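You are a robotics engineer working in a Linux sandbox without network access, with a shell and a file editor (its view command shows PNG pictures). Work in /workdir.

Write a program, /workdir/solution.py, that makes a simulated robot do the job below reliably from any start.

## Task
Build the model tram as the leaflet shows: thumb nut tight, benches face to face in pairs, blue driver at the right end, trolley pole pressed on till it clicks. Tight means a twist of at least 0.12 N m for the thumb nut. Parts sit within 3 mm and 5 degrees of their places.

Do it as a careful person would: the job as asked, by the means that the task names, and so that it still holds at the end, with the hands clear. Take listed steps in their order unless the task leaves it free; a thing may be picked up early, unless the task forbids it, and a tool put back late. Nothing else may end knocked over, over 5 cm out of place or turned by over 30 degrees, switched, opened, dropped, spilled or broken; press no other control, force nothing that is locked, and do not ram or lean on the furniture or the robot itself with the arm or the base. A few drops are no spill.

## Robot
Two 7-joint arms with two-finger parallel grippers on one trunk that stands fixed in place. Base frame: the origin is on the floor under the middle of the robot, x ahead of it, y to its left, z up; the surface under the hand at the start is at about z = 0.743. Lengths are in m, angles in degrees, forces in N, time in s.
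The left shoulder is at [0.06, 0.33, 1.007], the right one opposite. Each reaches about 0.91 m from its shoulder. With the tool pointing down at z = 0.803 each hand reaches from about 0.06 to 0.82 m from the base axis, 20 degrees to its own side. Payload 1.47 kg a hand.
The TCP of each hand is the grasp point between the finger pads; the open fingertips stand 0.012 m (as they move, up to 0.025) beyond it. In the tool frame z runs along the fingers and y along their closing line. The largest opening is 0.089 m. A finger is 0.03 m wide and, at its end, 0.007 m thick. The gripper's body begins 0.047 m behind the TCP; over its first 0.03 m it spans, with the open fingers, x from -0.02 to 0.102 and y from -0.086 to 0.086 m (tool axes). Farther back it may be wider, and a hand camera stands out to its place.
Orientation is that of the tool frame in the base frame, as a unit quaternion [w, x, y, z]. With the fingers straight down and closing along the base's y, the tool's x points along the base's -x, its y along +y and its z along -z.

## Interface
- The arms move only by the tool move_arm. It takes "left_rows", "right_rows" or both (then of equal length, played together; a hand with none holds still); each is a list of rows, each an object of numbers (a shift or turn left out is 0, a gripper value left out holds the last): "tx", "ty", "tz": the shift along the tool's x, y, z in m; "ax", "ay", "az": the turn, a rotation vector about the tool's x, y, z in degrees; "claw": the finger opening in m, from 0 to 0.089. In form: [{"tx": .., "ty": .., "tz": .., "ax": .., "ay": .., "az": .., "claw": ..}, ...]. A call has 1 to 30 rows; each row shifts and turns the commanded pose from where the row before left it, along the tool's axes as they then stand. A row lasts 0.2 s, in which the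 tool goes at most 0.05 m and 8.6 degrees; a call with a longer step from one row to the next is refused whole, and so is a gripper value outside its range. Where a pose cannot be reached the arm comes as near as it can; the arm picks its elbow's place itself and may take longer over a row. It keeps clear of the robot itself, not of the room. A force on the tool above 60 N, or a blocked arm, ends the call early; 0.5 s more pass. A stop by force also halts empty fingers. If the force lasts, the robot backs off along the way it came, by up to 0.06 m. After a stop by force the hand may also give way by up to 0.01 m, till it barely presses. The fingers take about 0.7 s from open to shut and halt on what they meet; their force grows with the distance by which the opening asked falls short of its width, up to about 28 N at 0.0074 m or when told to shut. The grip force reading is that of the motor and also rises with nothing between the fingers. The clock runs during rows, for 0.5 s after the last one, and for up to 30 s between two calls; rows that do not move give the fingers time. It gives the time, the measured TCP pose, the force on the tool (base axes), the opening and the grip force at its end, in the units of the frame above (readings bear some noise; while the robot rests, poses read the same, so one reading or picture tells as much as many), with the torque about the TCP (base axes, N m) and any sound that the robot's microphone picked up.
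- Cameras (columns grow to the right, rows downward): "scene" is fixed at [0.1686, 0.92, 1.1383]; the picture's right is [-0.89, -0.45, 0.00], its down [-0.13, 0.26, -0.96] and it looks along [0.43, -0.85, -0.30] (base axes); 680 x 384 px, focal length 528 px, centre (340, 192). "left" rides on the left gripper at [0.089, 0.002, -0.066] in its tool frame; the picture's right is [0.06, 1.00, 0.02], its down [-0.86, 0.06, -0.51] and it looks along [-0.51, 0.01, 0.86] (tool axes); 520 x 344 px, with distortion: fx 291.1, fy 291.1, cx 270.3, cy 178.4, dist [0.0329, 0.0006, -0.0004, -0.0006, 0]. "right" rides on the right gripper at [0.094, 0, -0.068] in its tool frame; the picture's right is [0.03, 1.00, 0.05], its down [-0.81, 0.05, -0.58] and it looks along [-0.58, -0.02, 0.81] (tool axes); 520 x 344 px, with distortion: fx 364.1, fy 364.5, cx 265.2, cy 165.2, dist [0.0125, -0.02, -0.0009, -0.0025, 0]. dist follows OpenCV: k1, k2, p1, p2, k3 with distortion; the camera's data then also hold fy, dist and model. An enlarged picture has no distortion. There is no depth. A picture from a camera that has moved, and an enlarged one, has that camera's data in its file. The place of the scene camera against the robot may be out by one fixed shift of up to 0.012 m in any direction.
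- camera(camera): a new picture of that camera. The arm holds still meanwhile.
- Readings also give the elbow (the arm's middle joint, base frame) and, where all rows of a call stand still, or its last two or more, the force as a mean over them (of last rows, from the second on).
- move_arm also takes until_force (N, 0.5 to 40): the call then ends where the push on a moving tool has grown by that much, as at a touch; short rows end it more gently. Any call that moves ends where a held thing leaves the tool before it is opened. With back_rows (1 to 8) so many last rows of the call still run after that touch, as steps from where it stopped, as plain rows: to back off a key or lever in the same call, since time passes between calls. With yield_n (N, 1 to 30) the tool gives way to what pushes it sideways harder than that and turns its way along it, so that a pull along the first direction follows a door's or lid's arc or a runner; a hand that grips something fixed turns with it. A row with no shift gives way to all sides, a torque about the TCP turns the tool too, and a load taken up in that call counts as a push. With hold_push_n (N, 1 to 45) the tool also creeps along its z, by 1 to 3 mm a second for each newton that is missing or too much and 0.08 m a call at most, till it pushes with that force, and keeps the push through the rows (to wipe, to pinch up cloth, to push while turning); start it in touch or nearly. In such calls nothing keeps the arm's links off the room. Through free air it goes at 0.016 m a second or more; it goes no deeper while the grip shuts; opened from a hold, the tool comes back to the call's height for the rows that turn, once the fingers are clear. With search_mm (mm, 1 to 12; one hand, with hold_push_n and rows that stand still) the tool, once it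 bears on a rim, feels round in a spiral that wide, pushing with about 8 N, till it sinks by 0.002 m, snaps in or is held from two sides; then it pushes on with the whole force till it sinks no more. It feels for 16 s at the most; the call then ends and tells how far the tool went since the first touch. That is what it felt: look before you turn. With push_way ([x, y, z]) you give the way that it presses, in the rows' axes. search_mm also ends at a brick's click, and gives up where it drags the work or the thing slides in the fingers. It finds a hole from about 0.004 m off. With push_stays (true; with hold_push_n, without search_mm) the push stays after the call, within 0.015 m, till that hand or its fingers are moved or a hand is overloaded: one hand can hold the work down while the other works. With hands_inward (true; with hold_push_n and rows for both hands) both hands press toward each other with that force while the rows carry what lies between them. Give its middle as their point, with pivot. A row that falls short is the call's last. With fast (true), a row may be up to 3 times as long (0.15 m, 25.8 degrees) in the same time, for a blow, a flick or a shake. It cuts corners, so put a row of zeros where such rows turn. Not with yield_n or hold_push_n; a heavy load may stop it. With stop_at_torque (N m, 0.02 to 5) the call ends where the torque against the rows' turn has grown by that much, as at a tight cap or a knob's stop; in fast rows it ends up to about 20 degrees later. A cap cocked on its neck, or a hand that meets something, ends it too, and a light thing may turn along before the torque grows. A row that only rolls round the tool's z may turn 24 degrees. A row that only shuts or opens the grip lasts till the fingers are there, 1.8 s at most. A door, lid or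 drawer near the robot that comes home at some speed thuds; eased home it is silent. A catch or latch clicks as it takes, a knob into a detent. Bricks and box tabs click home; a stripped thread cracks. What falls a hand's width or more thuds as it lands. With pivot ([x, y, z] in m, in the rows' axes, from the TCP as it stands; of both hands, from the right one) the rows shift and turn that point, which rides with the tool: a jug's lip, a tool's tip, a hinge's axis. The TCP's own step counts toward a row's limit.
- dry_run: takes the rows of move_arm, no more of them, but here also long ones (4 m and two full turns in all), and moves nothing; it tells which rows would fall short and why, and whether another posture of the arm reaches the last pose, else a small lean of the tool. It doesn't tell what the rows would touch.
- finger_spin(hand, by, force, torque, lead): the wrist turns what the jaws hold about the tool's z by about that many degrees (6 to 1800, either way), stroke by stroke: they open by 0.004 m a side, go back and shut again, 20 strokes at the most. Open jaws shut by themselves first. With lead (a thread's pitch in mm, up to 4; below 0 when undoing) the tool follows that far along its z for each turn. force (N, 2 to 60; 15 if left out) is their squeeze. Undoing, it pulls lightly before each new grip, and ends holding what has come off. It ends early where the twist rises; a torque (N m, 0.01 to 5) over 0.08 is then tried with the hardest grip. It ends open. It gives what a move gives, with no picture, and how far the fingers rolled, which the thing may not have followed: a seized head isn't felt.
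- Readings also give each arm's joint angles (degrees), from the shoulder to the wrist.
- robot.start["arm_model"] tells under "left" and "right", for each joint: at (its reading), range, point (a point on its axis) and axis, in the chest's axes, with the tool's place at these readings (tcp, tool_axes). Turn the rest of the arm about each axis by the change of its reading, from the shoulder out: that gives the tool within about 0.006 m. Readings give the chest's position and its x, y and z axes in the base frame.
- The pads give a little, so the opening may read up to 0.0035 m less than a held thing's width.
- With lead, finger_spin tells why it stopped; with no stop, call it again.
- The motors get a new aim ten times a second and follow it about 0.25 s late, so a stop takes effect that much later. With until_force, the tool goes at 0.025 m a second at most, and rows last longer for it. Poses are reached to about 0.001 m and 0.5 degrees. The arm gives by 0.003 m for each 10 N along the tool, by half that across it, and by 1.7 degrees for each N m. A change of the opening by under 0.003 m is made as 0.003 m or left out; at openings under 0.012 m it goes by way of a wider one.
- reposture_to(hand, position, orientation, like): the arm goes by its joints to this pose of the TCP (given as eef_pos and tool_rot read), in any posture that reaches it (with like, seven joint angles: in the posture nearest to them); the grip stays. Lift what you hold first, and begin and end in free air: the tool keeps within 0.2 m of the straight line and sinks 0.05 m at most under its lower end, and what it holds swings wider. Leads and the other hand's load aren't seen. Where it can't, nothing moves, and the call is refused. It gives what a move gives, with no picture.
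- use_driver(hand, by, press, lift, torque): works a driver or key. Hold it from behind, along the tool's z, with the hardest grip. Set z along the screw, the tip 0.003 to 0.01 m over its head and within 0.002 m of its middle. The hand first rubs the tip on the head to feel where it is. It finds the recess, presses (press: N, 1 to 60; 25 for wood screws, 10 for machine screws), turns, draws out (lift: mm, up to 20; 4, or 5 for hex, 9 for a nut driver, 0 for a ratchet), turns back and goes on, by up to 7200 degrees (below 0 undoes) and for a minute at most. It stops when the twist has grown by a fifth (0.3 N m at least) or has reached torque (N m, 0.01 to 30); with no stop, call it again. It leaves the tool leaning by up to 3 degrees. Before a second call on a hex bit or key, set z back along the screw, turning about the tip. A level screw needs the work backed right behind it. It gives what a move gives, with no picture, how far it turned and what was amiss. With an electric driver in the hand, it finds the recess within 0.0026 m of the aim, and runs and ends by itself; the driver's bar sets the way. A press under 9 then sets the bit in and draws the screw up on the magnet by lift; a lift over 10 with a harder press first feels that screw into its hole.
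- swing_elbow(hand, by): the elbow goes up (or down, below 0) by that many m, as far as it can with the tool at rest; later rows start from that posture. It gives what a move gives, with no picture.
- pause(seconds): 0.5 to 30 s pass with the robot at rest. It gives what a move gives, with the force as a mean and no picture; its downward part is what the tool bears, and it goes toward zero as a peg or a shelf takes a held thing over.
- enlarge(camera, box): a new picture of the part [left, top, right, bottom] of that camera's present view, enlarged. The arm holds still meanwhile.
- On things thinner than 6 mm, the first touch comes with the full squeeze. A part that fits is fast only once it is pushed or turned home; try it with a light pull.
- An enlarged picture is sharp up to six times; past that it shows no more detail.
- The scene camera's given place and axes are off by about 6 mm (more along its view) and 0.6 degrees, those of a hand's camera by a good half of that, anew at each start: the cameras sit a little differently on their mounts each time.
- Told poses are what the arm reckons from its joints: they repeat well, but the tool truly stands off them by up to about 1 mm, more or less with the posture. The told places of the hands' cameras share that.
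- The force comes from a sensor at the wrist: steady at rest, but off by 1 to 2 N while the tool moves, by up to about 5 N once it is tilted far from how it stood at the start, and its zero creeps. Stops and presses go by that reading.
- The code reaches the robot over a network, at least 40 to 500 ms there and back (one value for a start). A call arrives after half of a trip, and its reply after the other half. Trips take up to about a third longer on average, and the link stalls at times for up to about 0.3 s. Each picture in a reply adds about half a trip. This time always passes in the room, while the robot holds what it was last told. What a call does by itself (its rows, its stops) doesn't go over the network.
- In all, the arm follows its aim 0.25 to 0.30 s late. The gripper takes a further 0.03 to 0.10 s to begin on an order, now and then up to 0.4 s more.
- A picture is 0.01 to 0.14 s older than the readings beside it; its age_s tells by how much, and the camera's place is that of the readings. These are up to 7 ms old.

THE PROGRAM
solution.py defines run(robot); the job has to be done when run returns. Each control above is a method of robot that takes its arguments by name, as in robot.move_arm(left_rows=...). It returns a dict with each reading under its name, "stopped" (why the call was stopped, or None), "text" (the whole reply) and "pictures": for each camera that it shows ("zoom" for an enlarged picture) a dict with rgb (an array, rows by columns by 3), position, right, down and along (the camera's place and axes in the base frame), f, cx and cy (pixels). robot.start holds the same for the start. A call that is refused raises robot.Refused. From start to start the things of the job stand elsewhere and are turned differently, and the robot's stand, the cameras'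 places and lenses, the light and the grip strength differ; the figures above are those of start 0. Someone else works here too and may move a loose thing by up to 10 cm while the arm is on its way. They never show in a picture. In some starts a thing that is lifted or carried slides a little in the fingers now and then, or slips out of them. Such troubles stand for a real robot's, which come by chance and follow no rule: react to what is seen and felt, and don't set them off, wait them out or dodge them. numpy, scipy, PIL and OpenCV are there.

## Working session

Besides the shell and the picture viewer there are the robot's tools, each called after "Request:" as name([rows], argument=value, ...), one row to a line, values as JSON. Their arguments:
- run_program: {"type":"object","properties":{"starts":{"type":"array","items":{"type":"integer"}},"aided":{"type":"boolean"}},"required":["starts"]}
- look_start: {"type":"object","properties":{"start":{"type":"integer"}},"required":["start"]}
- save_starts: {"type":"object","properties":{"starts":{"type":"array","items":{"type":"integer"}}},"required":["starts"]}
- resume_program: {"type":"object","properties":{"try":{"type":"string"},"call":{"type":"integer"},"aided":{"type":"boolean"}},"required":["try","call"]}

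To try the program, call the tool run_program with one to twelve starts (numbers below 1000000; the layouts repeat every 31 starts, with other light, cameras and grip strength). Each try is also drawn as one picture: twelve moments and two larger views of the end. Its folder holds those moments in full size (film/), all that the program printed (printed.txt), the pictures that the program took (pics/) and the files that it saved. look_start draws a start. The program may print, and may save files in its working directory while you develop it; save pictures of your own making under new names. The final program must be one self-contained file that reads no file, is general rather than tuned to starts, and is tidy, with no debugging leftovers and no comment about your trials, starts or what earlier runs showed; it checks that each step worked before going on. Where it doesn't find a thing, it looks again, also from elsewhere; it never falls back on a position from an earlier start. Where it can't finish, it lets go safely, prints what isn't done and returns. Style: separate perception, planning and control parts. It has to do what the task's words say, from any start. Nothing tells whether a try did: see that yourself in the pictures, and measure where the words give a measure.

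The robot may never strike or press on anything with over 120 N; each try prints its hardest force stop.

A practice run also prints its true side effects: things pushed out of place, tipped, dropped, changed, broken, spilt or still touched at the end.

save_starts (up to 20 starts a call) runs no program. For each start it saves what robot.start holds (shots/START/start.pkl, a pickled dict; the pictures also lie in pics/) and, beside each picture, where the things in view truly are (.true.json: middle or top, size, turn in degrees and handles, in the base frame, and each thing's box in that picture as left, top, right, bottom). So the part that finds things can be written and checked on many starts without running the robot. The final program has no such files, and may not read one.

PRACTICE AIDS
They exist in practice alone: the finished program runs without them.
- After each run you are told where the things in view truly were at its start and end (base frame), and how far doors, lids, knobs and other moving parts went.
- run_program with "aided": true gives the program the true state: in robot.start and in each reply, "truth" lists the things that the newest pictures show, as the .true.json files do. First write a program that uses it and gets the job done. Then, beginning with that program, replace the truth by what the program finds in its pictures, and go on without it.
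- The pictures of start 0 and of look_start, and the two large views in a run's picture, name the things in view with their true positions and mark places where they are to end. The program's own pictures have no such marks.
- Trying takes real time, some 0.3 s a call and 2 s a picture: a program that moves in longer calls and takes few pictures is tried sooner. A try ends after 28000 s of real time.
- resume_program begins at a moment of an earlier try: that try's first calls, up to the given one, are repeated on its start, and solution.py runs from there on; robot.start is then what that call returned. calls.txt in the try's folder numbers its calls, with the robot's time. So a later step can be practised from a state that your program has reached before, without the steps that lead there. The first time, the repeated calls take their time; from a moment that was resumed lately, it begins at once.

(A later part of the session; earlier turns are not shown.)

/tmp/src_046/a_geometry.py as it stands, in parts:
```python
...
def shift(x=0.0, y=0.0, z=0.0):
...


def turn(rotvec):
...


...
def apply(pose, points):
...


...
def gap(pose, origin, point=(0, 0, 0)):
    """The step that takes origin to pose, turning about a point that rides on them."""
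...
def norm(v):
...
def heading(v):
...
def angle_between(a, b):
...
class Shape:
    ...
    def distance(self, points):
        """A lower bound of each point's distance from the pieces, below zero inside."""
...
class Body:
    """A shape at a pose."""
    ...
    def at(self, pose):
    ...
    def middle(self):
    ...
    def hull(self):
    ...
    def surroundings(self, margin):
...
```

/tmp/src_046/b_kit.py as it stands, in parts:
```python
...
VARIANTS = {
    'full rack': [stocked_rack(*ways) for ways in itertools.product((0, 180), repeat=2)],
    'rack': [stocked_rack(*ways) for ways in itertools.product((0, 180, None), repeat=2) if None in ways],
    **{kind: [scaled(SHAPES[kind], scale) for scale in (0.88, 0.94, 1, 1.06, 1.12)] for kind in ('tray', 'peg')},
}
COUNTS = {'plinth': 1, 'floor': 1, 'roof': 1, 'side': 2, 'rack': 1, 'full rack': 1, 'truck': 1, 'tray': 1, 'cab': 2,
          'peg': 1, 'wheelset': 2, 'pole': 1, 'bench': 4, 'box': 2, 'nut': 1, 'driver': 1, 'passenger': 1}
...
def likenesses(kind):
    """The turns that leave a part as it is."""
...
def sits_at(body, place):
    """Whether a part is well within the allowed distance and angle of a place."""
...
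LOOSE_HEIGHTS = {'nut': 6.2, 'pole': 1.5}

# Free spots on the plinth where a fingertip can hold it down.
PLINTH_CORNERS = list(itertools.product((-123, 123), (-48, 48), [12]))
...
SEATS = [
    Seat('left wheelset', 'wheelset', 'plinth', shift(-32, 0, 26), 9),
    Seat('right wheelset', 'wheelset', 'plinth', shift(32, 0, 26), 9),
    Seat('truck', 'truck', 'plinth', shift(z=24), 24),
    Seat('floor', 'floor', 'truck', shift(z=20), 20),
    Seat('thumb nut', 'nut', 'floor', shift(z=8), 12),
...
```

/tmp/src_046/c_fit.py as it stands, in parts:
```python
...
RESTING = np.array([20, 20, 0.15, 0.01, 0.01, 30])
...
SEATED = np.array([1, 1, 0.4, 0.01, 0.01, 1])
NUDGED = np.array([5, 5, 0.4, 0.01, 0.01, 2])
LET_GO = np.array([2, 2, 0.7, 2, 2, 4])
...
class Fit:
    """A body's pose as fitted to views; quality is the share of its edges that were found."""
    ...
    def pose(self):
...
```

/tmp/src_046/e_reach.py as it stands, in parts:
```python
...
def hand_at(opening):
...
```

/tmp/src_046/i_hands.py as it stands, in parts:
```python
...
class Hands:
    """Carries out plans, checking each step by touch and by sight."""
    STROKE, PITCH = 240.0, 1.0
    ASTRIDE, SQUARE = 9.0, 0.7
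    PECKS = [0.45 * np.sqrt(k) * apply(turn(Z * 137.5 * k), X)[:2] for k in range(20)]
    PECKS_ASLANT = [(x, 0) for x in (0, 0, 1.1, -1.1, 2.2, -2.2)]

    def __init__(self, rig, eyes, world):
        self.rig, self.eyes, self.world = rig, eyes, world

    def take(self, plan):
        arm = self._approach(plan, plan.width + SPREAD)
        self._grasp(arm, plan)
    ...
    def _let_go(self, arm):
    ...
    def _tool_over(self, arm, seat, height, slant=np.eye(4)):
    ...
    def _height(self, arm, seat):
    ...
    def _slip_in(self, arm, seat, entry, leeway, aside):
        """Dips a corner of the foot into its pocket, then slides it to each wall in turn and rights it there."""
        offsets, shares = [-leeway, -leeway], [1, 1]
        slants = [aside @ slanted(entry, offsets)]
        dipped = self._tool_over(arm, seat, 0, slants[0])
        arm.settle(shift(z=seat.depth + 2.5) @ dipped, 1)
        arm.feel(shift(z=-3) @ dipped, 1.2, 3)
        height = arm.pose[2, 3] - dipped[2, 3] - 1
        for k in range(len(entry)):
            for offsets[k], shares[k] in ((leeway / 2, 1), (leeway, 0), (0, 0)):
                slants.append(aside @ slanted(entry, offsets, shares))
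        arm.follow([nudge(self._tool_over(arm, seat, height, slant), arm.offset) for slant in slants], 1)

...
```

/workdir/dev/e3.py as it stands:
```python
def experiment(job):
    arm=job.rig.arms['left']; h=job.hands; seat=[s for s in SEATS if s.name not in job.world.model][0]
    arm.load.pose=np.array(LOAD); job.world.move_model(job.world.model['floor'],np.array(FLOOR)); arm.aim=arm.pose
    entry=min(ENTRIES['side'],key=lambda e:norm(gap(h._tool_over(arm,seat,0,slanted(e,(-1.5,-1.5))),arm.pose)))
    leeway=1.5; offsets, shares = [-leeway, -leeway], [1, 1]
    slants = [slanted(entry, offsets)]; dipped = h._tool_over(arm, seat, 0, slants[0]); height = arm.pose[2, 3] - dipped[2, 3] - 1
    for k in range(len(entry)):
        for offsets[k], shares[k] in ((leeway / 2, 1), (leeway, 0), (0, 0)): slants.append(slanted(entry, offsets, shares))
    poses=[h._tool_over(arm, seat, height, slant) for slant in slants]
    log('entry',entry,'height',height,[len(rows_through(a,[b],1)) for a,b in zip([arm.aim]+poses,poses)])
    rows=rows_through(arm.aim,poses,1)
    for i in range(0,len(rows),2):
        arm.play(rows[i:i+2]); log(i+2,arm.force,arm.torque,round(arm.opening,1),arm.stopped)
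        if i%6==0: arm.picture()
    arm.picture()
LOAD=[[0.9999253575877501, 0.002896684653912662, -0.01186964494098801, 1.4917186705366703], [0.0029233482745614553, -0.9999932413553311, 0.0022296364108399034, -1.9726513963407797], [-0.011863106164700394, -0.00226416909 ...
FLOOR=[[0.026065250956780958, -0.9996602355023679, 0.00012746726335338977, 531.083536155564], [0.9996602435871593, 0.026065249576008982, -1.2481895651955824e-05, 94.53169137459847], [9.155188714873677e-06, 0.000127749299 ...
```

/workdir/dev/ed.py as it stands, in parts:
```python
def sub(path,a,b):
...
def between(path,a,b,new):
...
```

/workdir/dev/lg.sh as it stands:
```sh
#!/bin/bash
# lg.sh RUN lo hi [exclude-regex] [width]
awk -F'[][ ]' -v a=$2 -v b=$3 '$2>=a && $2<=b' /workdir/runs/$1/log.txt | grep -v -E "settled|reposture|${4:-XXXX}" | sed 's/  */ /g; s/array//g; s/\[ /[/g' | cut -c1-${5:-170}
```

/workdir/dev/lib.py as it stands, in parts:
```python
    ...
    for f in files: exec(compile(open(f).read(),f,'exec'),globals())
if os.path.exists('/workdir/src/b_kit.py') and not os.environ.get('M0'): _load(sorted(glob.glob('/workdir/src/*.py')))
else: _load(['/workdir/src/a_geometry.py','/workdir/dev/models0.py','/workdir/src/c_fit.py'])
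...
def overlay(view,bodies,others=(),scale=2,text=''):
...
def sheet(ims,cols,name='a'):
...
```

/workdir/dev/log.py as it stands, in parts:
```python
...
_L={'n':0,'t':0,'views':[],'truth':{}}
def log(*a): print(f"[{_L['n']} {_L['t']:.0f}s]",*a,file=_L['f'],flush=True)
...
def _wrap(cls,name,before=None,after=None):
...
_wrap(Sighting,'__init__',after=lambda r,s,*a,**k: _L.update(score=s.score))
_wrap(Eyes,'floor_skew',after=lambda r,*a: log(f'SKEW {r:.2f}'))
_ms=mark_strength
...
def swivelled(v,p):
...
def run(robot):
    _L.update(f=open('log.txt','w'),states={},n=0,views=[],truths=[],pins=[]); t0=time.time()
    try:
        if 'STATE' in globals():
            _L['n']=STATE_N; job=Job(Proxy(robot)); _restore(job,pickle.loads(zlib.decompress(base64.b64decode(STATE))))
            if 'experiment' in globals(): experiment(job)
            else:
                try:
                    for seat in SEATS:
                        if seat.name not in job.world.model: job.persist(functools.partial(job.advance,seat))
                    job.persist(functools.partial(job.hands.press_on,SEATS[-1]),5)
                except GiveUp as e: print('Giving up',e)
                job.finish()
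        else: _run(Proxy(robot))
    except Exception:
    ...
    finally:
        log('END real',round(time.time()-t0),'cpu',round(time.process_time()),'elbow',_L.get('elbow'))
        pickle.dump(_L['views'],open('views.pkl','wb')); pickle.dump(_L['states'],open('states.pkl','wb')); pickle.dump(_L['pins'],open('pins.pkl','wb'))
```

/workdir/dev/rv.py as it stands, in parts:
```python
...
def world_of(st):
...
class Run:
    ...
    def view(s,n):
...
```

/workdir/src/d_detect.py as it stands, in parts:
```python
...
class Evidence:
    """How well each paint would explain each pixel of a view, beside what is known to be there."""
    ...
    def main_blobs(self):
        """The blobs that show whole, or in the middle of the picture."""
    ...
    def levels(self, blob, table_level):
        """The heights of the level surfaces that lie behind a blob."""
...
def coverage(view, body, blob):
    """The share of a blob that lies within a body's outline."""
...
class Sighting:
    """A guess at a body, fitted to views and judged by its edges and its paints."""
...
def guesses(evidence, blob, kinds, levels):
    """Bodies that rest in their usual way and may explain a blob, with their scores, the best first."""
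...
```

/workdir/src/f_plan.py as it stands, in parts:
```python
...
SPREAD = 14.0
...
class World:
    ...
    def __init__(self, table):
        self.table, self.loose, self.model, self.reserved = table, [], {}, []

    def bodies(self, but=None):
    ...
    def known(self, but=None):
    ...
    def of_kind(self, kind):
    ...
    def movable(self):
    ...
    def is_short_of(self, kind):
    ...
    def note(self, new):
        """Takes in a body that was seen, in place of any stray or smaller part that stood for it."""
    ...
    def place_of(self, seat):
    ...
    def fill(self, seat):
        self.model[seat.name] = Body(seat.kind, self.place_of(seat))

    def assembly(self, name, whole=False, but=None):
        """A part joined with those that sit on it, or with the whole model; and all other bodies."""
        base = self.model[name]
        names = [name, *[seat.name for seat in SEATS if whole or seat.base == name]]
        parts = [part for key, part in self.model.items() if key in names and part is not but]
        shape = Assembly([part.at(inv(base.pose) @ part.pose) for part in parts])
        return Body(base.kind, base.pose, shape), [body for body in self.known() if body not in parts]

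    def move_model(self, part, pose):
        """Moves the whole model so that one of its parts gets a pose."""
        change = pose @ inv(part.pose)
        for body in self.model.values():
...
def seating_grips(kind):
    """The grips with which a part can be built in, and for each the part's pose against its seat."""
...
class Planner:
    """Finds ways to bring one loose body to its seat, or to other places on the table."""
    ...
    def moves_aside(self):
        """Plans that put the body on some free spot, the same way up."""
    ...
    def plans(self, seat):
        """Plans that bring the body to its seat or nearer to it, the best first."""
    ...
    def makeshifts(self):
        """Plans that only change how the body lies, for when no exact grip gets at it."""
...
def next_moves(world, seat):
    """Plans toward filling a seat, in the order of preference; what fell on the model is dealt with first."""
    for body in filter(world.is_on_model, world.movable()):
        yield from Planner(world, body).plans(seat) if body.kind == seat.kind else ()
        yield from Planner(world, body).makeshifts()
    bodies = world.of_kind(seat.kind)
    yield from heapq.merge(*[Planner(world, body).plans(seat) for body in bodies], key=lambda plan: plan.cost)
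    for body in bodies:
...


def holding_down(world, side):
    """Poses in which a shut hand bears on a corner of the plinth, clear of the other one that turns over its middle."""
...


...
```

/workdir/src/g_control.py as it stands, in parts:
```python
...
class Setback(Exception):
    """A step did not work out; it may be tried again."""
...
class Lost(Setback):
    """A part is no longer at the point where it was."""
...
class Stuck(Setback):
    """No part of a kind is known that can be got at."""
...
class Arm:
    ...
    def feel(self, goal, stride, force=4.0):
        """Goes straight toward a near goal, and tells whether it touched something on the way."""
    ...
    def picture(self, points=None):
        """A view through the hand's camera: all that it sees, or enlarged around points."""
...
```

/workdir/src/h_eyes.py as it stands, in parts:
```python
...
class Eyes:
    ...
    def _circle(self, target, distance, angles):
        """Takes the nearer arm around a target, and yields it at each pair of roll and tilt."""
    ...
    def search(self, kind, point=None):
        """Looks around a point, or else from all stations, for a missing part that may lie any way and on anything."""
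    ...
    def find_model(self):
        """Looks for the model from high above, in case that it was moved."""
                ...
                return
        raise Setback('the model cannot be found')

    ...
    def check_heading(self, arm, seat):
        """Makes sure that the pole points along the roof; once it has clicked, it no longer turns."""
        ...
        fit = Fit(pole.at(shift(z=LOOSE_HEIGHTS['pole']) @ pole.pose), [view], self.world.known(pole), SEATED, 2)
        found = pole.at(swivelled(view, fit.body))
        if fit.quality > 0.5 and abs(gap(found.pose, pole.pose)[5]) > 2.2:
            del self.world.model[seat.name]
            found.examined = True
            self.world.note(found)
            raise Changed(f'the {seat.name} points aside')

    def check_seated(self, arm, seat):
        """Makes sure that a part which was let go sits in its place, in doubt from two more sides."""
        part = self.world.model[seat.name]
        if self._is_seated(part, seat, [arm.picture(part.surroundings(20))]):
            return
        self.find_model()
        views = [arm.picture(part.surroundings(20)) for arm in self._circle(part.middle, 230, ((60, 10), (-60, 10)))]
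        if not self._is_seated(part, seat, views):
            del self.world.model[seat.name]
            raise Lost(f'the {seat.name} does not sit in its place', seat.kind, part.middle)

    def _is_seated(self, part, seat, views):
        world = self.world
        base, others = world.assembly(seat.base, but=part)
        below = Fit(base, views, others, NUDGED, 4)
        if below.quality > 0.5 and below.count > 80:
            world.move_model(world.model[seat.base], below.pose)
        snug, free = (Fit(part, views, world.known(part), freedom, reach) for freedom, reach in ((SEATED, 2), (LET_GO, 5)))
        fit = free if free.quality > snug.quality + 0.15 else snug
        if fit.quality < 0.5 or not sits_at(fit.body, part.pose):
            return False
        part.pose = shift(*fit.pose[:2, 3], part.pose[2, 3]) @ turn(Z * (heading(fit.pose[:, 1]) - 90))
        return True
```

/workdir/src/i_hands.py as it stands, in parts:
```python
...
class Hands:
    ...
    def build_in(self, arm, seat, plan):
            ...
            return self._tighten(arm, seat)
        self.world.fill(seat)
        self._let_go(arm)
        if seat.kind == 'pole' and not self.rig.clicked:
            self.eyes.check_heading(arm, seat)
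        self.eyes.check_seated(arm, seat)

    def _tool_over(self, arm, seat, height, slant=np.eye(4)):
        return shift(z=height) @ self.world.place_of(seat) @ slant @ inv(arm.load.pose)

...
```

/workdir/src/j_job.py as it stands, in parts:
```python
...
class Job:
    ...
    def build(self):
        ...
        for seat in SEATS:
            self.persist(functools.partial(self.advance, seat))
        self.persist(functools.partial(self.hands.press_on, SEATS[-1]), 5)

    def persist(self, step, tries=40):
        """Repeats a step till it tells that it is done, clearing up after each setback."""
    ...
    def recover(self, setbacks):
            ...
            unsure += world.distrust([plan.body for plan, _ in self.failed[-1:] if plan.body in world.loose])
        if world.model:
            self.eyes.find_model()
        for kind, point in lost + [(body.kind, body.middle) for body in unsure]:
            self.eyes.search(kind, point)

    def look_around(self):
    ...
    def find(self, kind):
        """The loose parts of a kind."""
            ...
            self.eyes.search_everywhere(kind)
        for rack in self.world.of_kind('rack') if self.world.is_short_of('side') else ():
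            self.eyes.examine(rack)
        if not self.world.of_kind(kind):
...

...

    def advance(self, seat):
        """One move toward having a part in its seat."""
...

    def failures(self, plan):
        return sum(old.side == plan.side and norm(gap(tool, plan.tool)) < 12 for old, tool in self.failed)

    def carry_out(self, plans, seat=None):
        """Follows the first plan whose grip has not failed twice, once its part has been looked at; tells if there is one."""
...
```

View /workdir/dev/v/a.png

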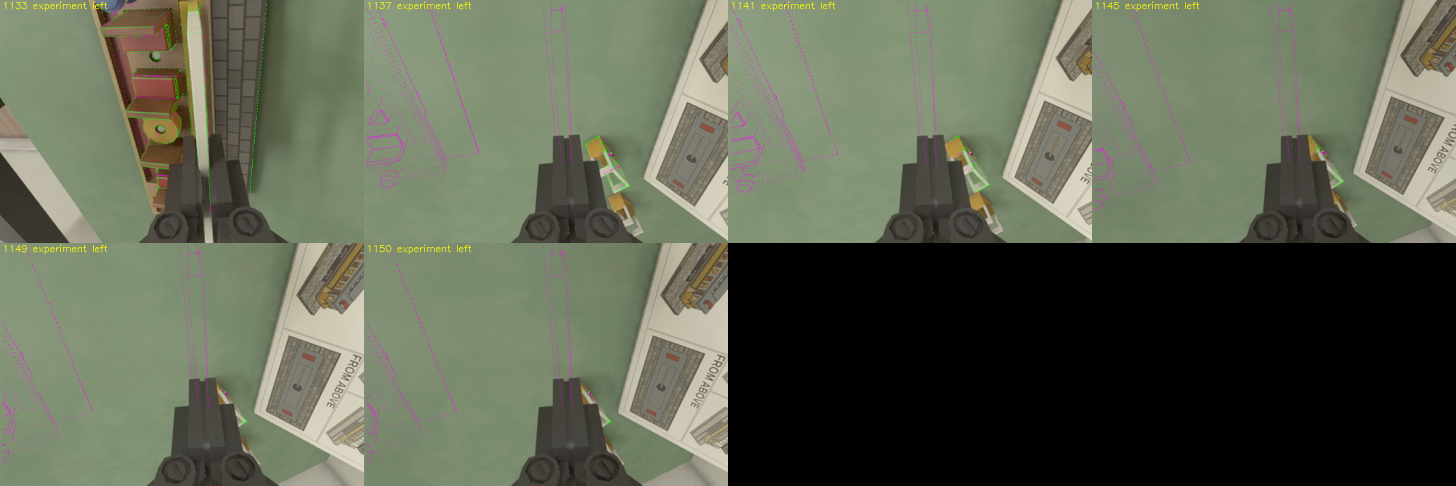

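```bash
cd /workdir/dev; python3 - <<'E'
from rv import *
def show(R,n):
    v=R.view(n); F=v.world.model['floor'].pose
    print(n,'believed side',v.held.middle,'floor',v.world.model['floor'].middle,'rel',apply(inv(F),v.held.middle))
    for t in v.truth:
        if any(k in t['name'] for k in ('side','floor','plinth','truck')): print('   ',t['name'],t.get('middle'),t.get('size'),t.get('turn'))
R=Run('046_start107'); print(R.meta[1129]['truth'][0]); show(R,1126); show(R,1129); R=Run('048_start107'); show(R,1133)
v=R.view(1133); sheet([overlay(v,[],scale=2)],1)
E
```

```text
{'name': 'cobbled plinth', 'centre': [0.532, 0.094, 0.774], 'size': [0.26, 0.11, 0.064], 'yaw': 88.0, 'tilt': 0, 'foot_top_z': [0.742, 0.806]}
1126 believed side [551.95  93.02 868.04] floor [531.51  93.87 789.81] rel [ -0.33 -20.45  82.23]
    cobbled plinth None [0.26, 0.11, 0.064] None
    tram truck None [0.108, 0.05, 0.026] None
    tram floor None [0.22, 0.058, 0.008] None
    tram side None [0.132, 0.01, 0.056] None
    tram side None [0.132, 0.01, 0.056] None
1129 believed side [556.5   91.66 827.66] floor [530.91  94.35 789.97] rel [ -2.01 -25.64  41.69]
    cobbled plinth None [0.26, 0.11, 0.064] None
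    tram truck None [0.108, 0.05, 0.026] None
    tram floor None [0.22, 0.058, 0.008] None
    tram side None [0.132, 0.01, 0.056] None
    tram side None [0.132, 0.01, 0.056] None
1133 believed side [556.05  93.34 816.43] floor [531.08  94.53 789.89] rel [ -0.54 -24.99  30.54]
    cobbled plinth None [0.26, 0.11, 0.064] None
    tram truck None [0.108, 0.05, 0.026] None
    tram floor None [0.22, 0.058, 0.008] None
    tram side None [0.132, 0.01, 0.056] None
    tram side None [0.132, 0.01, 0.056] None
```

View /workdir/dev/v/a.png

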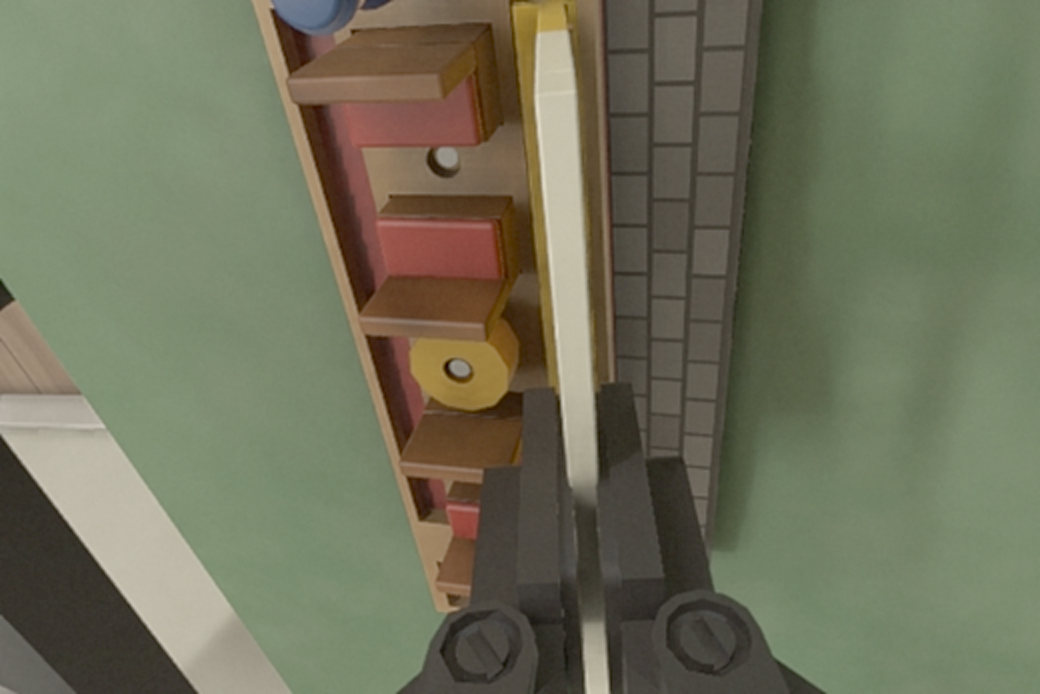

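```bash
cd /workdir/dev; python3 - <<'E'
from rv import *
def show(R,n):
    v=R.view(n)
    print(n,'believed side',v.held.middle,v.held.hull[:,2].min().round(1),v.held.hull[:,2].max().round(1),'tilt',round(angle_between(v.held.pose[:3,2],Z),1),v.held.pose[2,:3])
    for t in v.truth:
        if any(k in t['name'] for k in ('side','floor')) and t['centre'][1]<.2: print('   ',t)
R=Run('046_start107'); show(R,1126); show(R,1129); R=Run('048_start107'); show(R,1133)
E
```

```text
1126 believed side [551.95  93.02 868.04] 839.7 896.4 tilt 0.3 [-0.01 -0.    1.  ]
    {'name': 'tram floor', 'centre': [0.531, 0.094, 0.79], 'size': [0.22, 0.058, 0.008], 'yaw': -91.0, 'tilt': 0, 'foot_top_z': [0.786, 0.794]}
    {'name': 'tram side', 'centre': [0.552, 0.094, 0.871], 'size': [0.132, 0.01, 0.056], 'yaw': 88.0, 'tilt': 0, 'foot_top_z': [0.843, 0.899]}
1129 believed side [556.5   91.66 827.66] 797.3 857.2 tilt 11.9 [-0.03  0.2   0.98]
    {'name': 'tram floor', 'centre': [0.531, 0.094, 0.79], 'size': [0.22, 0.058, 0.008], 'yaw': -91.0, 'tilt': 0, 'foot_top_z': [0.786, 0.794]}
    {'name': 'tram side', 'centre': [0.557, 0.092, 0.83], 'size': [0.132, 0.01, 0.056], 'yaw': 89.0, 'tilt': 12, 'foot_top_z': [0.799, 0.86]}
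1133 believed side [556.05  93.34 816.43] 786.1 845.9 tilt 12.2 [-0.03  0.21  0.98]
    {'name': 'tram floor', 'centre': [0.531, 0.094, 0.79], 'size': [0.22, 0.058, 0.008], 'yaw': -91.0, 'tilt': 0, 'foot_top_z': [0.786, 0.794]}
    {'name': 'tram side', 'centre': [0.557, 0.093, 0.819], 'size': [0.132, 0.01, 0.056], 'yaw': 89.0, 'tilt': 12, 'foot_top_z': [0.788, 0.85]}
```

```bash
cd /workdir; python3 - <<'E'
s=open('dev/e3.py').read()
s=s.replace("height = arm.pose[2, 3] - dipped[2, 3] - 1","height = max(0.5,arm.pose[2, 3] - dipped[2, 3] - 1)").replace("        if i%6==0: arm.picture()\n    arm.picture()\n","    arm.aim=poses[-1]; arm.feel(h._tool_over(arm, seat, -5), 1.5); h._height(arm,seat); arm.picture()\n")
open('dev/e3.py','w').write(s)
E
python3 dev/build.py dev/log.py dev/e3.py 046_start107:1129
```

```text
3136 lines
```

Request:
resume_program(try="046_start107", call=1131, aided=true)

```text
start 107: the program ran to its end; ended at 1864 s after 18 calls; force stops 0; side effects: tram side0 is still touched; picture: runs/049_start107/film.png
truly, at the start (base frame, m): cobbled plinth middle [0.531, 0.093, 0.774], turned 88.0 degrees; wheelset middle [0.41, 0.218, 0.753], turned -79.0 degrees; wheelset middle [0.342, 0.412, 0.753], turned -174.0 degrees; tram truck middle [0.38, 0.302, 0.755], turned -146.0 degrees; tram floor middle [0.42, 0.061, 0.746], turned 89.0 degrees; tram bench middle [0.5, -0.227, 0.756], turned 110.0 degrees; tram bench middle [0.713, 0.054, 0.756], turned 179.0 degrees; tram bench middle [0.463, -0.303, 0.756], turned -162.0 degrees; tram bench middle [0.418, -0.315, 0.756], turned 54.0 degrees; driver figure middle [0.497, -0.154, 0.761], turned -89.0 degrees; passenger figure middle [0.469, -0.086, 0.761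], turned 36.0 degrees; tram side middle [0.473, 0.369, 0.774], turned -88.0 degrees; tram side middle [0.517, 0.37, 0.774], turned 92.0 degrees; tram cab middle [0.782, -0.221, 0.77], turned -149.0 degrees; tram cab middle [0.738, -0.08, 0.77], turned 31.0 degrees; tram roof middle [0.79, 0.441, 0.757], turned -131.0 degrees
truly, at the end (base frame, m): cobbled plinth middle [0.532, 0.094, 0.774], turned 88.0 degrees; tram truck middle [0.531, 0.094, 0.779], turned -92.0 degrees; tram floor middle [0.531, 0.094, 0.79], turned -92.0 degrees; tram bench middle [0.53, 0.041, 0.803], turned 89.0 degrees; tram bench middle [0.532, 0.118, 0.803], turned 88.0 degrees; tram bench middle [0.53, 0.07, 0.803], turned -92.0 degrees; tram bench middle [0.532, 0.148, 0.803], turned -92.0 degrees; driver figure middle [0.533, 0.169, 0.808], turned -37.0 degrees; passenger figure middle [0.529, 0.02, 0.808], turned -45.0 degrees; tram side middle [0.552, 0.094, 0.817], turned 88.0 degrees; tram side middle [0.517, 0.37, 0.774], turned 92.0 degrees; tram cab middle [0.738, -0.08, 0.77], turned 31.0 degrees; tram roof middle [0.79, 0.441, 0.757], turned -131.0 degrees; destination box middle [0.69, -0.359, 0.75], turned 180.0 degrees; thumb nut middle [0.532, 0.094, 0.8], turned -85.0 degrees; trolley pole middle [0.68, -0.242, 0.753], turned 139.0 degrees
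```

```bash
cd /workdir; d=$(ls -d runs/* | tail -1); echo $d; sed 's/  */ /g; s/array//g' $d/log.txt | cut -c1-160
```

```text
runs/049_start107
[1131 0s] entry ((([66., 0., 0.]), 1.5), (([-0., -5., -0.]), 12)) height 0.5 [3, 3, 2, 2, 3, 12, 2]
[1132 1850s] 2 [-0.2 -0.6 -0.7] [0.1 0.07 0.03] 3.9 None
[1133 1851s] 4 [ 0.7 -0.7 -0.7] [0.11 0.13 0. ] 3.9 None
[1134 1852s] 6 [-0.2 -0.7 -1. ] [0.09 0.11 0.04] 3.9 None
[1135 1853s] 8 [ 0.1 -2.7 -0.1] [0.07 0.13 0.03] 3.9 None
[1136 1854s] 10 [-0.5 -0.7 0.1] [0.18 0.15 0. ] 3.9 None
[1137 1855s] 12 [-1.4 -0.3 0.8] [0.15 0.11 0.09] 3.9 None
[1138 1856s] 14 [-0.8 -0.6 0.6] [0.21 0.17 0.08] 3.9 None
[1139 1857s] 16 [-0.7 -1.3 2.4] [0.2 0.13 0.09] 3.9 None
[1140 1858s] 18 [-0.4 -1.4 2.8] [0.31 0.13 0.06] 3.9 None
[1141 1859s] 20 [ 0.1 -1.2 2.3] [0.28 0.08 0.02] 3.9 None
[1142 1860s] 22 [-0.1 -1.1 2.2] [0.23 0.08 0.05] 3.9 None
[1143 1861s] 24 [ 0.6 -0.8 2.3] [0.3 0.06 0.01] 3.9 None
[1144 1862s] 26 [ 1.4 -0.2 2.1] [ 0.27 0.02 -0.03] 3.9 None
[1145 1863s] 28 [ 1.4 -0.8 1.8] [ 0.26 0.01 -0.04] 3.9 None
[1146 1864s] felt True 2.04 above goal; xy [-0.5 -0.36] F [-0.6 -0.4 -0.1]
[1146 1864s] HEIGHT near side -2.95 F [-0.6 -0.4 -0.1] T [0.1 0.09 0.02] off [-0.25 0.52 -2.95]
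[1147 1864s] END real 33 cpu 0 elbow -0.315
```

```bash
cd /workdir/dev; cat > /tmp/e.py <<'E'
from ed import *
sub('i_hands.py','''        arm.feel(shift(z=-3) @ dipped, 1.2, 3)
        height = arm.pose[2, 3] - dipped[2, 3] - 1
''','''        arm.feel(shift(z=self.OFF_BOTTOM) @ dipped, 1.2, 3)
        height = max(self.OFF_BOTTOM, arm.pose[2, 3] - dipped[2, 3] - 1)
''')
sub('i_hands.py',"    ASTRIDE, SQUARE = 9.0, 0.7\n","    ASTRIDE, SQUARE, OFF_BOTTOM = 9.0, 0.7, 0.5\n")
E
python3 - < /tmp/e.py; tail -n +12 /tmp/o17; for r in 046_start107 046_start104 046_start109; do echo $r; ./lg.sh $r 90 150 'fit|CAL|TABLE' 60 | grep note | sed 's/ [0-9]*s\] note//; s/\] .*/]/' | tr '\n' ' ' | cut -c1-1300; echo; done; python3 t17.py 046_start107 | head -12
```

```text
045_start19 52 s missing {'full rack': 1}
045_start21 30 s missing {'full rack': 1}
045_start22 29 s missing {'full rack': 1}
045_start23 32 s missing {'full rack': 1}
045_start25 29 s missing {'full rack': 1}
045_start26 30 s missing {'full rack': 1}
045_start27 30 s missing {'full rack': 1}
045_start28 30 s missing {'full rack': 1}
045_start30 29 s missing {'full rack': 1, 'cab': 1}
046_start107
[103 plinth [532. 93. 774.] [103 floor [420. 61. 746.] [103 wheelset [411. 218. 753.] [103 bench [713. 53. 756.] [103 nut [647. 82. 749.] [104 cab [739. -80. 770.] [105 cab [781. -222. 770.] [106 driver [498. -154. 762.] [111 rack [495. 371. 747.] [111 side [517. 371. 774.] [115 roof [789. 441. 758.] [116 tray [398. 457. 745.] [117 stray [470. 460. 749.] [127 peg [681. -231. 749.] [127 pole [680. -242. 750.] [128 bench [499. -227. 756.] [129 passenger [468. -86. 762.] [134 bench [418. -314. 756.] [134 bench [463. -302. 756.] [135 box [690. -358. 750.] [135 box [759. -352. 750.] [147 side [471. 371. 770.] 

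046_start104
[101 plinth [661. -145. 768.] [101 truck [530. -69. 749.] [101 bench [833. -312. 750.] [102 rack [547. 205. 741.] [102 side [569. 204. 768.] [103 roof [678. 121. 752.] [103 bench [595. 102. 750.] [104 box [361. -16. 744.] [109 tray [453. 293. 739.] [110 bench [514. 399. 750.] [123 floor [435. -45. 740.] [124 passenger [421. -197. 756.] [129 cab [484. -287. 764.] [130 cab [531. -434. 764.] [131 peg [658. -405. 743.] [132 wheelset [365. -241. 747.] [133 bench [433. -268. 750.] [134 wheelset [520. -373. 747.] [135 pole [749. -394. 744.] [136 box [579. -389. 744.] [140 nut [459. -497. 743.] [140 driver [498. -527. 756.] [141 stray [649. -428. 745.] 

046_start109
[101 plinth [646. 102. 776.] [101 box [513. 215. 752.] [102 cab [714. -127. 772.] [102 pole [795. -225. 752.] [103 wheelset [372. 129. 755.] [104 peg [681. -226. 751.] [105 bench [541. -122. 758.] [110 rack [562. 400. 748.] [110 side [584. 401. 776.] [110 side [540. 399. 776.] [116 roof [768. 500. 759.] [117 tray [402. 462. 747.] [127 floor [474. 20. 748.] [128 cab [396. -75. 772.] [129 bench [512. -243. 758.] [130 pole [797. -220. 752.] [131 nut [437. -188. 750.] [131 passenger [467. -209. 763.] [132 stray [687. -199. 755.] [133 driver [386. -222. 763.] [138 bench [496. -294. 758.] [139 bench [490. -399. 758.] [140 box [790. -320. 752.] [141 stray [691. -202. 763.] 

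103 [0.97 0.98 0.96 0.93 0.91] [('plinth', 532, 93, 774), ('floor', 420, 61, 746), ('wheelset', 411, 218, 753), ('bench', 713, 53, 756), ('nut', 647, 82, 749)] []
104 [0.99] [('cab', 739, -80, 770)] []
105 [0.99] [('cab', 781, -222, 770)] []
106 [0.97] [('driver', 498, -154, 762)] []
111 [0.99] [('rack', 495, 371, 747), ('side', 517, 371, 774)] [0.88]
115 [0.99] [('roof', 789, 441, 758)] []
116 [0.84 0.91] [('tray', 398, 457, 745)] [0.91]
117 [0.94] [] [0.94]
127 [0.98] [('peg', 681, -231, 749), ('pole', 680, -242, 750)] []
128 [0.98] [('bench', 499, -227, 756)] []
129 [0.94] [('passenger', 468, -86, 762)] []
134 [0.96 0.98] [('bench', 418, -314, 756), ('bench', 463, -302, 756)] []
```

```bash
cd /workdir/dev; python3 - <<'E'
from rv import *
ims=[]
for r,ns in (('046_start107',(110,111,117,118)),('046_start104',(102,108)),('046_start109',(109,110,115))):
    R=Run(r)
    for n in ns:
        if n not in R.meta: continue
        v=R.view(n); ims.append(cv2.resize(overlay(v,[b for b in v.world.known() if b.kind!='leaflet'],scale=1,text=f'{r} {n}'),None,fx=.72,fy=.72,interpolation=cv2.INTER_AREA))
        if (r[-3:],n) in(('107',111),('104',102)):
            rack=[b for b in R.view(min(k for k in R.meta if k>n)).world.loose if b.kind=='rack'][0]; e=Evidence(v,v.world.known()); b=e.main_blobs()[0]
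            print([(g.kind,round(s,2)) for s,g in guesses(e,b,list(COUNTS),e.levels(b,v.world.table.level))[:9]])
            for shape in VARIANTS['rack']+VARIANTS['full rack']:
                S=Sighting([e],Body('rack',rack.pose,shape),reach=7); print(len(shape.members)-1,f'{S.paints:.2f} {S.fit.quality:.2f} {coverage(v,S.body,b):.2f}',end=' | ')
            print()
sheet(ims,4)
E
```

```text
[('full rack', np.float64(1.3)), ('rack', np.float64(1.28)), ('tray', np.float64(0.94)), ('tray', np.float64(0.9)), ('peg', np.float64(0.83)), ('peg', np.float64(0.82)), ('cab', np.float64(0.77)), ('cab', np.float64(0.74)), ('floor', np.float64(0.72))]
1 0.95 0.78 0.96 | 1 0.94 0.57 0.96 | 1 0.92 0.62 0.96 | 1 0.94 0.69 0.97 | 0 0.93 0.71 0.94 | 2 0.94 0.69 0.97 | 2 0.96 0.72 0.98 | 2 0.92 0.53 0.97 | 2 0.94 0.59 0.98 | 
[('full rack', np.float64(1.27)), ('rack', np.float64(1.25)), ('tray', np.float64(0.93)), ('tray', np.float64(0.9)), ('peg', np.float64(0.82)), ('peg', np.float64(0.81)), ('side', np.float64(0.72)), ('side', np.float64(0.71)), ('floor', np.float64(0.68))]
1 0.94 0.83 0.95 | 1 0.92 0.63 0.95 | 1 0.88 0.60 0.95 | 1 0.90 0.65 0.95 | 0 0.88 0.76 0.94 | 2 0.93 0.68 0.95 | 2 0.95 0.73 0.95 | 2 0.91 0.54 0.95 | 2 0.93 0.59 0.95 | 
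```

View /workdir/dev/v/a.png

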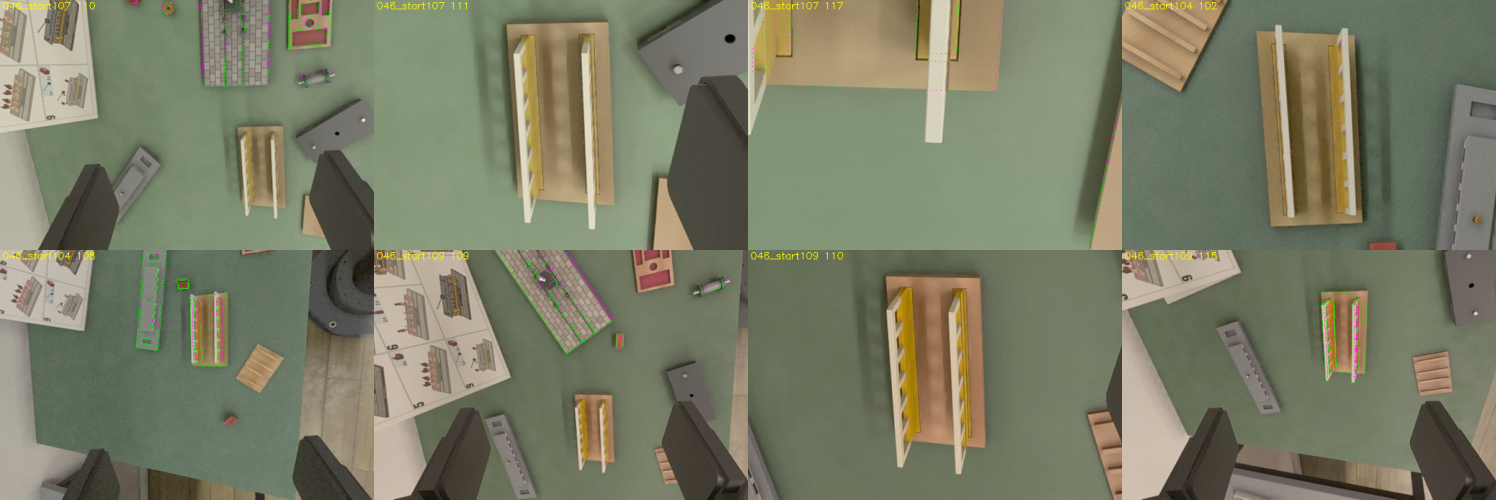

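```bash
cd /workdir/dev; cat > /tmp/e.py <<'E'
from ed import *
sub('j_job.py',"""        for rack in self.world.of_kind('rack') if self.world.is_short_of('side') else ():
""","""        for rack in self.world.of_kind('rack'):
""")
E
python3 - < /tmp/e.py; cat > t39.py <<'E'
from rv import *
import collections
D=collections.defaultdict(list)
for name in sys.argv[1:]:
    R=Run(name)
    for n,m in R.meta.items():
        if m['tag']!='find_model' or 'bench 1' not in m['state']['model']: continue
        v=R.view(n); w=v.world; model,others=w.assembly('plinth',True); f=Fit(model,[v],others,RESTING,7)
        if f.quality<.5: continue
        w.move_model(w.model['plinth'],f.pose); e=Evidence(v,w.known())
        for s in SEATS[5:]:
            if s.name in w.model:
                p=w.model[s.name]; S=Sighting([e],p,SEATED,2)
                if S.shown>.25:
                    D[s.kind].append((S.fit.quality,S.paints))
                    if S.fit.quality<.5 or S.paints<.6: print(name,n,s.name,f'{S.fit.quality:.2f} {S.paints:.2f} sh {S.shown:.2f} n {S.fit.count}')
for k,v in D.items(): print(k,len(v),*np.percentile(v,[0,5,50],axis=0).T)
E
python3 t39.py 046_start93 046_start101 046_start103 046_start106 046_start109 046_start110 046_start20 046_start29 | tail -50
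```

```text
046_start103 903 far side 0.48 0.87 sh 0.91 n 375
046_start109 899 driver 0.27 0.60 sh 0.90 n 43
046_start109 899 near side 0.46 0.53 sh 1.00 n 376
046_start109 937 driver 0.23 0.60 sh 0.90 n 43
046_start109 937 near side 0.47 0.52 sh 1.00 n 379
046_start109 975 driver 0.26 0.59 sh 0.90 n 42
046_start109 975 near side 0.48 0.53 sh 1.00 n 379
bench 131 [0.71 0.77 0.88] [0.79 0.84 0.96]
roof 3 [0.91 0.91 0.91] [0.92 0.92 0.97]
box 2 [0.9  0.91 0.91] [0.93 0.93 0.94]
driver 23 [0.23 0.26 0.61] [0.59 0.6  0.86]
passenger 18 [0.69 0.69 0.73] [0.82 0.83 0.96]
side 23 [0.46 0.47 0.63] [0.52 0.53 0.9 ]
cab 12 [0.71 0.72 0.75] [0.87 0.87 0.93]
```

```bash
cd /workdir/dev; cat > /tmp/e.py <<'E'
from ed import *
sub('f_plan.py','''        self.table, self.loose, self.model, self.reserved = table, [], {}, []
''','''        self.table, self.loose, self.model = table, [], {}
        self.reserved, self.unchecked = [], []
''')
sub('f_plan.py','''        self.model[seat.name] = Body(seat.kind, self.place_of(seat))
''','''        self.model[seat.name] = Body(seat.kind, self.place_of(seat))

    def loosen(self, seat):
        """Counts a part that was built in as a loose one again, and returns it."""
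        part = self.model.pop(seat.name)
        part.examined = True
        self.loose.append(part)
        return part

    def doubt_model(self):
        """Asks for a new look at the parts that could have been knocked out of their seats."""
        self.unchecked = [seat for seat in SEATS if seat.name in self.model and SECURED_BY.get(seat.kind) not in self.model]
''')
sub('b_kit.py','''# Free spots on the plinth''','''# The part that, once it is built in, keeps a kind of part from being knocked out.
SECURED_BY = {'wheelset': 'truck', 'truck': 'floor', 'floor': 'thumb nut', 'nut': 'thumb nut',
              'bench': 'roof', 'driver': 'roof', 'passenger': 'roof'}

# Free spots on the plinth''')
sub('f_plan.py','''    """Plans toward filling a seat, in the order of preference; what fell on the model is dealt with first."""
    for body in filter(world.is_on_model, world.movable()):
        yield from Planner(world, body).plans(seat) if body.kind == seat.kind else ()
        yield from Planner(world, body).makeshifts()
''','''    """Plans toward filling a seat, in the order of preference; what lies loose on the model is dealt with first."""
    for body in sorted(filter(world.is_on_model, world.movable()), key=lambda body: -body.middle[2]):
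        planner = Planner(world, body)
        yield from planner.plans(seat) if body.kind == seat.kind else planner.moves_aside() if body.pose[2, 2] > 0.99 else ()
        yield from planner.makeshifts()
''')
sub('f_plan.py','''def holding_down(world, side):''','''def obstructing(world, seat):
    """The later seats whose parts have to come off again for the hand to get at an earlier one."""
    grips, _ = seating_grips(seat.kind)
    hand, tool = hand_at(grips.widths[0] + SPREAD).shape, world.place_of(seat) @ grips.poses[0]
    later = {other: world.model[other.name] for other in SEATS[SEATS.index(seat):] if other.name in world.model}
    names = {other.name for other, part in later.items() if hand.distance(apply(inv(tool) @ part.pose, part.shape.skin)).min() < 0}
    return [other for other in later if {other.name, other.base} & names]


def holding_down(world, side):''')
sub('h_eyes.py','''        found = pole.at(swivelled(view, fit.body))
        if fit.quality > 0.5 and abs(gap(found.pose, pole.pose)[5]) > 2.2:
            del self.world.model[seat.name]
            found.examined = True
            self.world.note(found)
''','''        pose = swivelled(view, fit.body)
        if fit.quality > 0.5 and abs(gap(pose, pole.pose)[5]) > 2.2:
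            self.world.loosen(seat).pose = pose
''')
between('h_eyes.py','    def check_seated(self, arm, seat):',None,'''    def check_seated(self, arm, seat):
        """Makes sure that a part which was let go sits in its place."""
        part = self.world.model[seat.name]
        if not self._is_seated(seat, [arm.picture(part.surroundings(20))]):
            self.find_model()
            if not self._is_seated_after_all(seat):
                del self.world.model[seat.name]
                raise Lost(f'the {seat.name} does not sit in its place', seat.kind, part.middle)

    def inspect_model(self):
        """Looks at the parts that are in doubt; strikes those that have left their seats from the model, and returns them."""
        world, whole = self.world, []
        views = {seat: [] for seat in world.unchecked if seat.name in world.model}
        if views:
            model, others = world.assembly('plinth', True)
            for arm in self._circle(model.middle, 290, ((90, 22), (-30, 8))):
                whole.append(arm.picture(model.hull))
                for seat in views:
                    views[seat].append(arm.picture(world.model[seat.name].surroundings(12)))
            world.move_model(world.model['plinth'], Fit(model, whole, others, NUDGED, 6).pose)
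        doubtful = [seat for seat in views if not self._sits(world.model[seat.name], views[seat])]
        if doubtful:
            self.find_model()
        gone = [seat for seat in doubtful if not self._is_seated_after_all(seat)]
        world.unchecked = []
        return [world.model.pop(seat.name) for seat in gone]

    def _is_seated_after_all(self, seat):
        part = self.world.model[seat.name]
        return self._is_seated(seat, [arm.picture(part.surroundings(20))
                                      for arm in self._circle(part.middle, 230, ((60, 10), (-60, 10)))])

    def _is_seated(self, seat, views):
        world, part = self.world, self.world.model[seat.name]
        base, others = world.assembly(seat.base, but=part)
        below = Fit(base, views, others, NUDGED, 4)
        if below.quality > 0.5 and below.count > 80:
            world.move_model(world.model[seat.base], below.pose)
        fit = self._sits(part, views)
        if fit:
            part.pose = shift(*fit.pose[:2, 3], part.pose[2, 3]) @ turn(Z * (heading(fit.pose[:, 1]) - 90))
        return bool(fit)

    def _sits(self, part, views):
        """The fit of a part of the model if views show it where it belongs, else None."""
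        snug, free = (Fit(part, views, self.world.known(part), freedom, reach) for freedom, reach in ((SEATED, 2), (LET_GO, 5)))
        fit = free if free.quality > snug.quality + 0.15 else snug
        return fit if fit.quality > 0.5 and sits_at(fit.body, part.pose) else None
''')
sub('i_hands.py','''        self.world.fill(seat)
        self._let_go(arm)
        if seat.kind == 'pole' and not self.rig.clicked:
            self.eyes.check_heading(arm, seat)
        self.eyes.check_seated(arm, seat)
''','''        self.world.fill(seat)
        self.world.unchecked.append(seat)
        self._let_go(arm)
        if seat.kind == 'pole' and not self.rig.clicked:
            self.eyes.check_heading(arm, seat)
        self.eyes.check_seated(arm, seat)
        self.world.unchecked.remove(seat)
''')
sub('j_job.py','''            self.persist(functools.partial(self.advance, seat))
        self.persist(functools.partial(self.hands.press_on, SEATS[-1]), 5)
''','''            if seat.kind == 'roof':
                self.world.doubt_model()
            self.persist(functools.partial(self.advance, seat))
        self.persist(functools.partial(self.hands.press_on, SEATS[-1]), 5)
        self.world.doubt_model()
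        self.persist(self.inspect, 5)
''')
sub('j_job.py','''        if world.model:
            self.eyes.find_model()
        for kind, point''','''        if world.model:
            if any(norm((point - world.model['plinth'].middle)[:2]) < 220 for _, point in lost):
                world.doubt_model()
            self.eyes.find_model()
        for kind, point''')
between('j_job.py','    def advance(self, seat):','    def failures(self, plan):','''    def inspect(self):
        for part in self.eyes.inspect_model():
            self.eyes.search(part.kind, part.middle)
        return True

    def advance(self, last):
        """One move toward having all parts up to some seat built in; tells whether there was nothing left to do."""
        self.inspect()
        seat = next((seat for seat in SEATS[:SEATS.index(last) + 1] if seat.name not in self.world.model), None)
        if seat:
            self.work_on(seat)
        return seat is None

    def work_on(self, seat):
        world = self.world
        for body in self.find(seat.kind):
            alikes = (body.at(body.pose @ likeness) for likeness in likenesses(seat.kind))
            if seat.kind not in LOOSE_HEIGHTS and any(sits_at(alike, world.place_of(seat)) for alike in alikes):
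                world.loose.remove(body)
                return world.fill(seat)
        for other in obstructing(world, seat):
            world.loosen(other)
        if not self.carry_out(next_moves(world, seat), seat):
            raise Stuck(f'there is no way to get at the {seat.kind}', seat.kind)

''')
sub('h_eyes.py',"raise Setback('the model cannot be found')","raise Stuck('the model cannot be found', 'plinth')")
sub('/workdir/dev/log.py',"_wrap(Eyes,'floor_skew'","_wrap(Eyes,'inspect_model',before=lambda e:_L.update(insp=len(e.world.unchecked)),after=lambda r,e: _L['insp'] and log('INSPECTED',_L['insp'],[b.kind for b in r]))\n_wrap(Eyes,'_is_seated_after_all',after=lambda r,e,s: log('SECOND LOOK',s.name,r))\n_wrap(World,'loosen',before=lambda w,s: log('LOOSEN',s.name))\n_wrap(Eyes,'floor_skew'")
sub('/workdir/dev/log.py',"'elbow',_L.get('elbow'))","'elbow',_L.get('elbow'),'MB',__import__('resource').getrusage(0).ru_maxrss>>10)")
E
python3 - < /tmp/e.py; cat sl.py; python3 - <<'E'
from rv import *
R=Run('046_start93'); w=world_of(R.meta[max(R.meta)]['state'])
for upto in ('roof',None):
  for s in SEATS[5:]:
    w=world_of(R.meta[max(R.meta)]['state'])
    if upto:
        for t in SEATS[-4:]: del w.model[t.name]
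        if s in SEATS[-4:]: continue
    if s.kind=='roof': continue
    del w.model[s.name]; print(s.name,[o.name for o in obstructing(w,s)] if upto else len(obstructing(w,s)),end='; ')
  print()
E
```

```text
# very short log: one line for each plan
import sys,glob,re
for d in sorted(glob.glob(f'/workdir/runs/{sys.argv[1]}*')):
    out=[]; cur=''
    for l in open(d+'/log.txt'):
        m=re.match(r'\[(\d+) (\d+)s\] +(.*)',l)
        if not m: out.append(l.rstrip()[:150]); continue
        n,t,s=m.groups(); s=re.sub(' +',' ',s).replace('array','').replace('[ ','[')
        if s.startswith('PLAN'):
            k=re.search(r'(left|right) (\w+) \[',s); lean=re.search(r'lean (\d+)',s)[1]
            out.append(f" |{n} {k[1][0].upper()}:{k[2][:5]}"+('' if s.endswith('seat') else '-hand' if 'handover' in s else '-ROUGH' if 'ROUGH' in s else '-PUSH' if 'PUSH' in s else f'-mv{lean}'))
        elif s.startswith('HEIGHT'):
            h=float(re.search(r' (-?\d+\.\d)\d F',s)[1])
            if h>2: out.append(f' {h:.0f}')
        elif s.startswith('< pushed'): out.append(' p'+s.split()[2])
        elif s.startswith('< dry_run'): out.append(' ~')
        elif s.startswith('DROPPED'): out.append(' DROP')
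        elif s.startswith('SKEW'): out.append(' sk'+s[5:])
        elif s.startswith('swivel'): out.append(f" sw{float(s.split()[-1]):.1f}")
        elif s.startswith('SETBACK') and 'slipped out' in s: out.append(' lost')
        elif s.startswith('<') and ('thud' in s or 'left the tool' in s or 'snap' in s): out.append(' thud' if 'thud' in s else ' snap' if 'snap' in s else ' SLIP')
        elif s.startswith('PIN'): out.append(' pin-' if 'None' in s else ' pin')
        elif s.startswith(('SETBACK','END','REFUSED','<','Traceback','PIN','DROPPED')): out.append(f'\n  [{n}] {s[:110]}\n')
    print(d.split('/')[-1],''.join(out).replace('\n\n','\n'))
bench 1 ['near side', 'far side']; bench 2 ['near side', 'far side']; bench 3 ['near side', 'far side']; bench 4 ['near side', 'far side']; driver ['right cab']; passenger ['left cab']; near side []; far side []; right cab []; left cab []; 
bench 1 6; bench 2 6; bench 3 6; bench 4 6; driver 5; passenger 5; near side 4; far side 4; right cab 0; left cab 0; right destination box 0; left destination box 0; trolley pole 0; 
```

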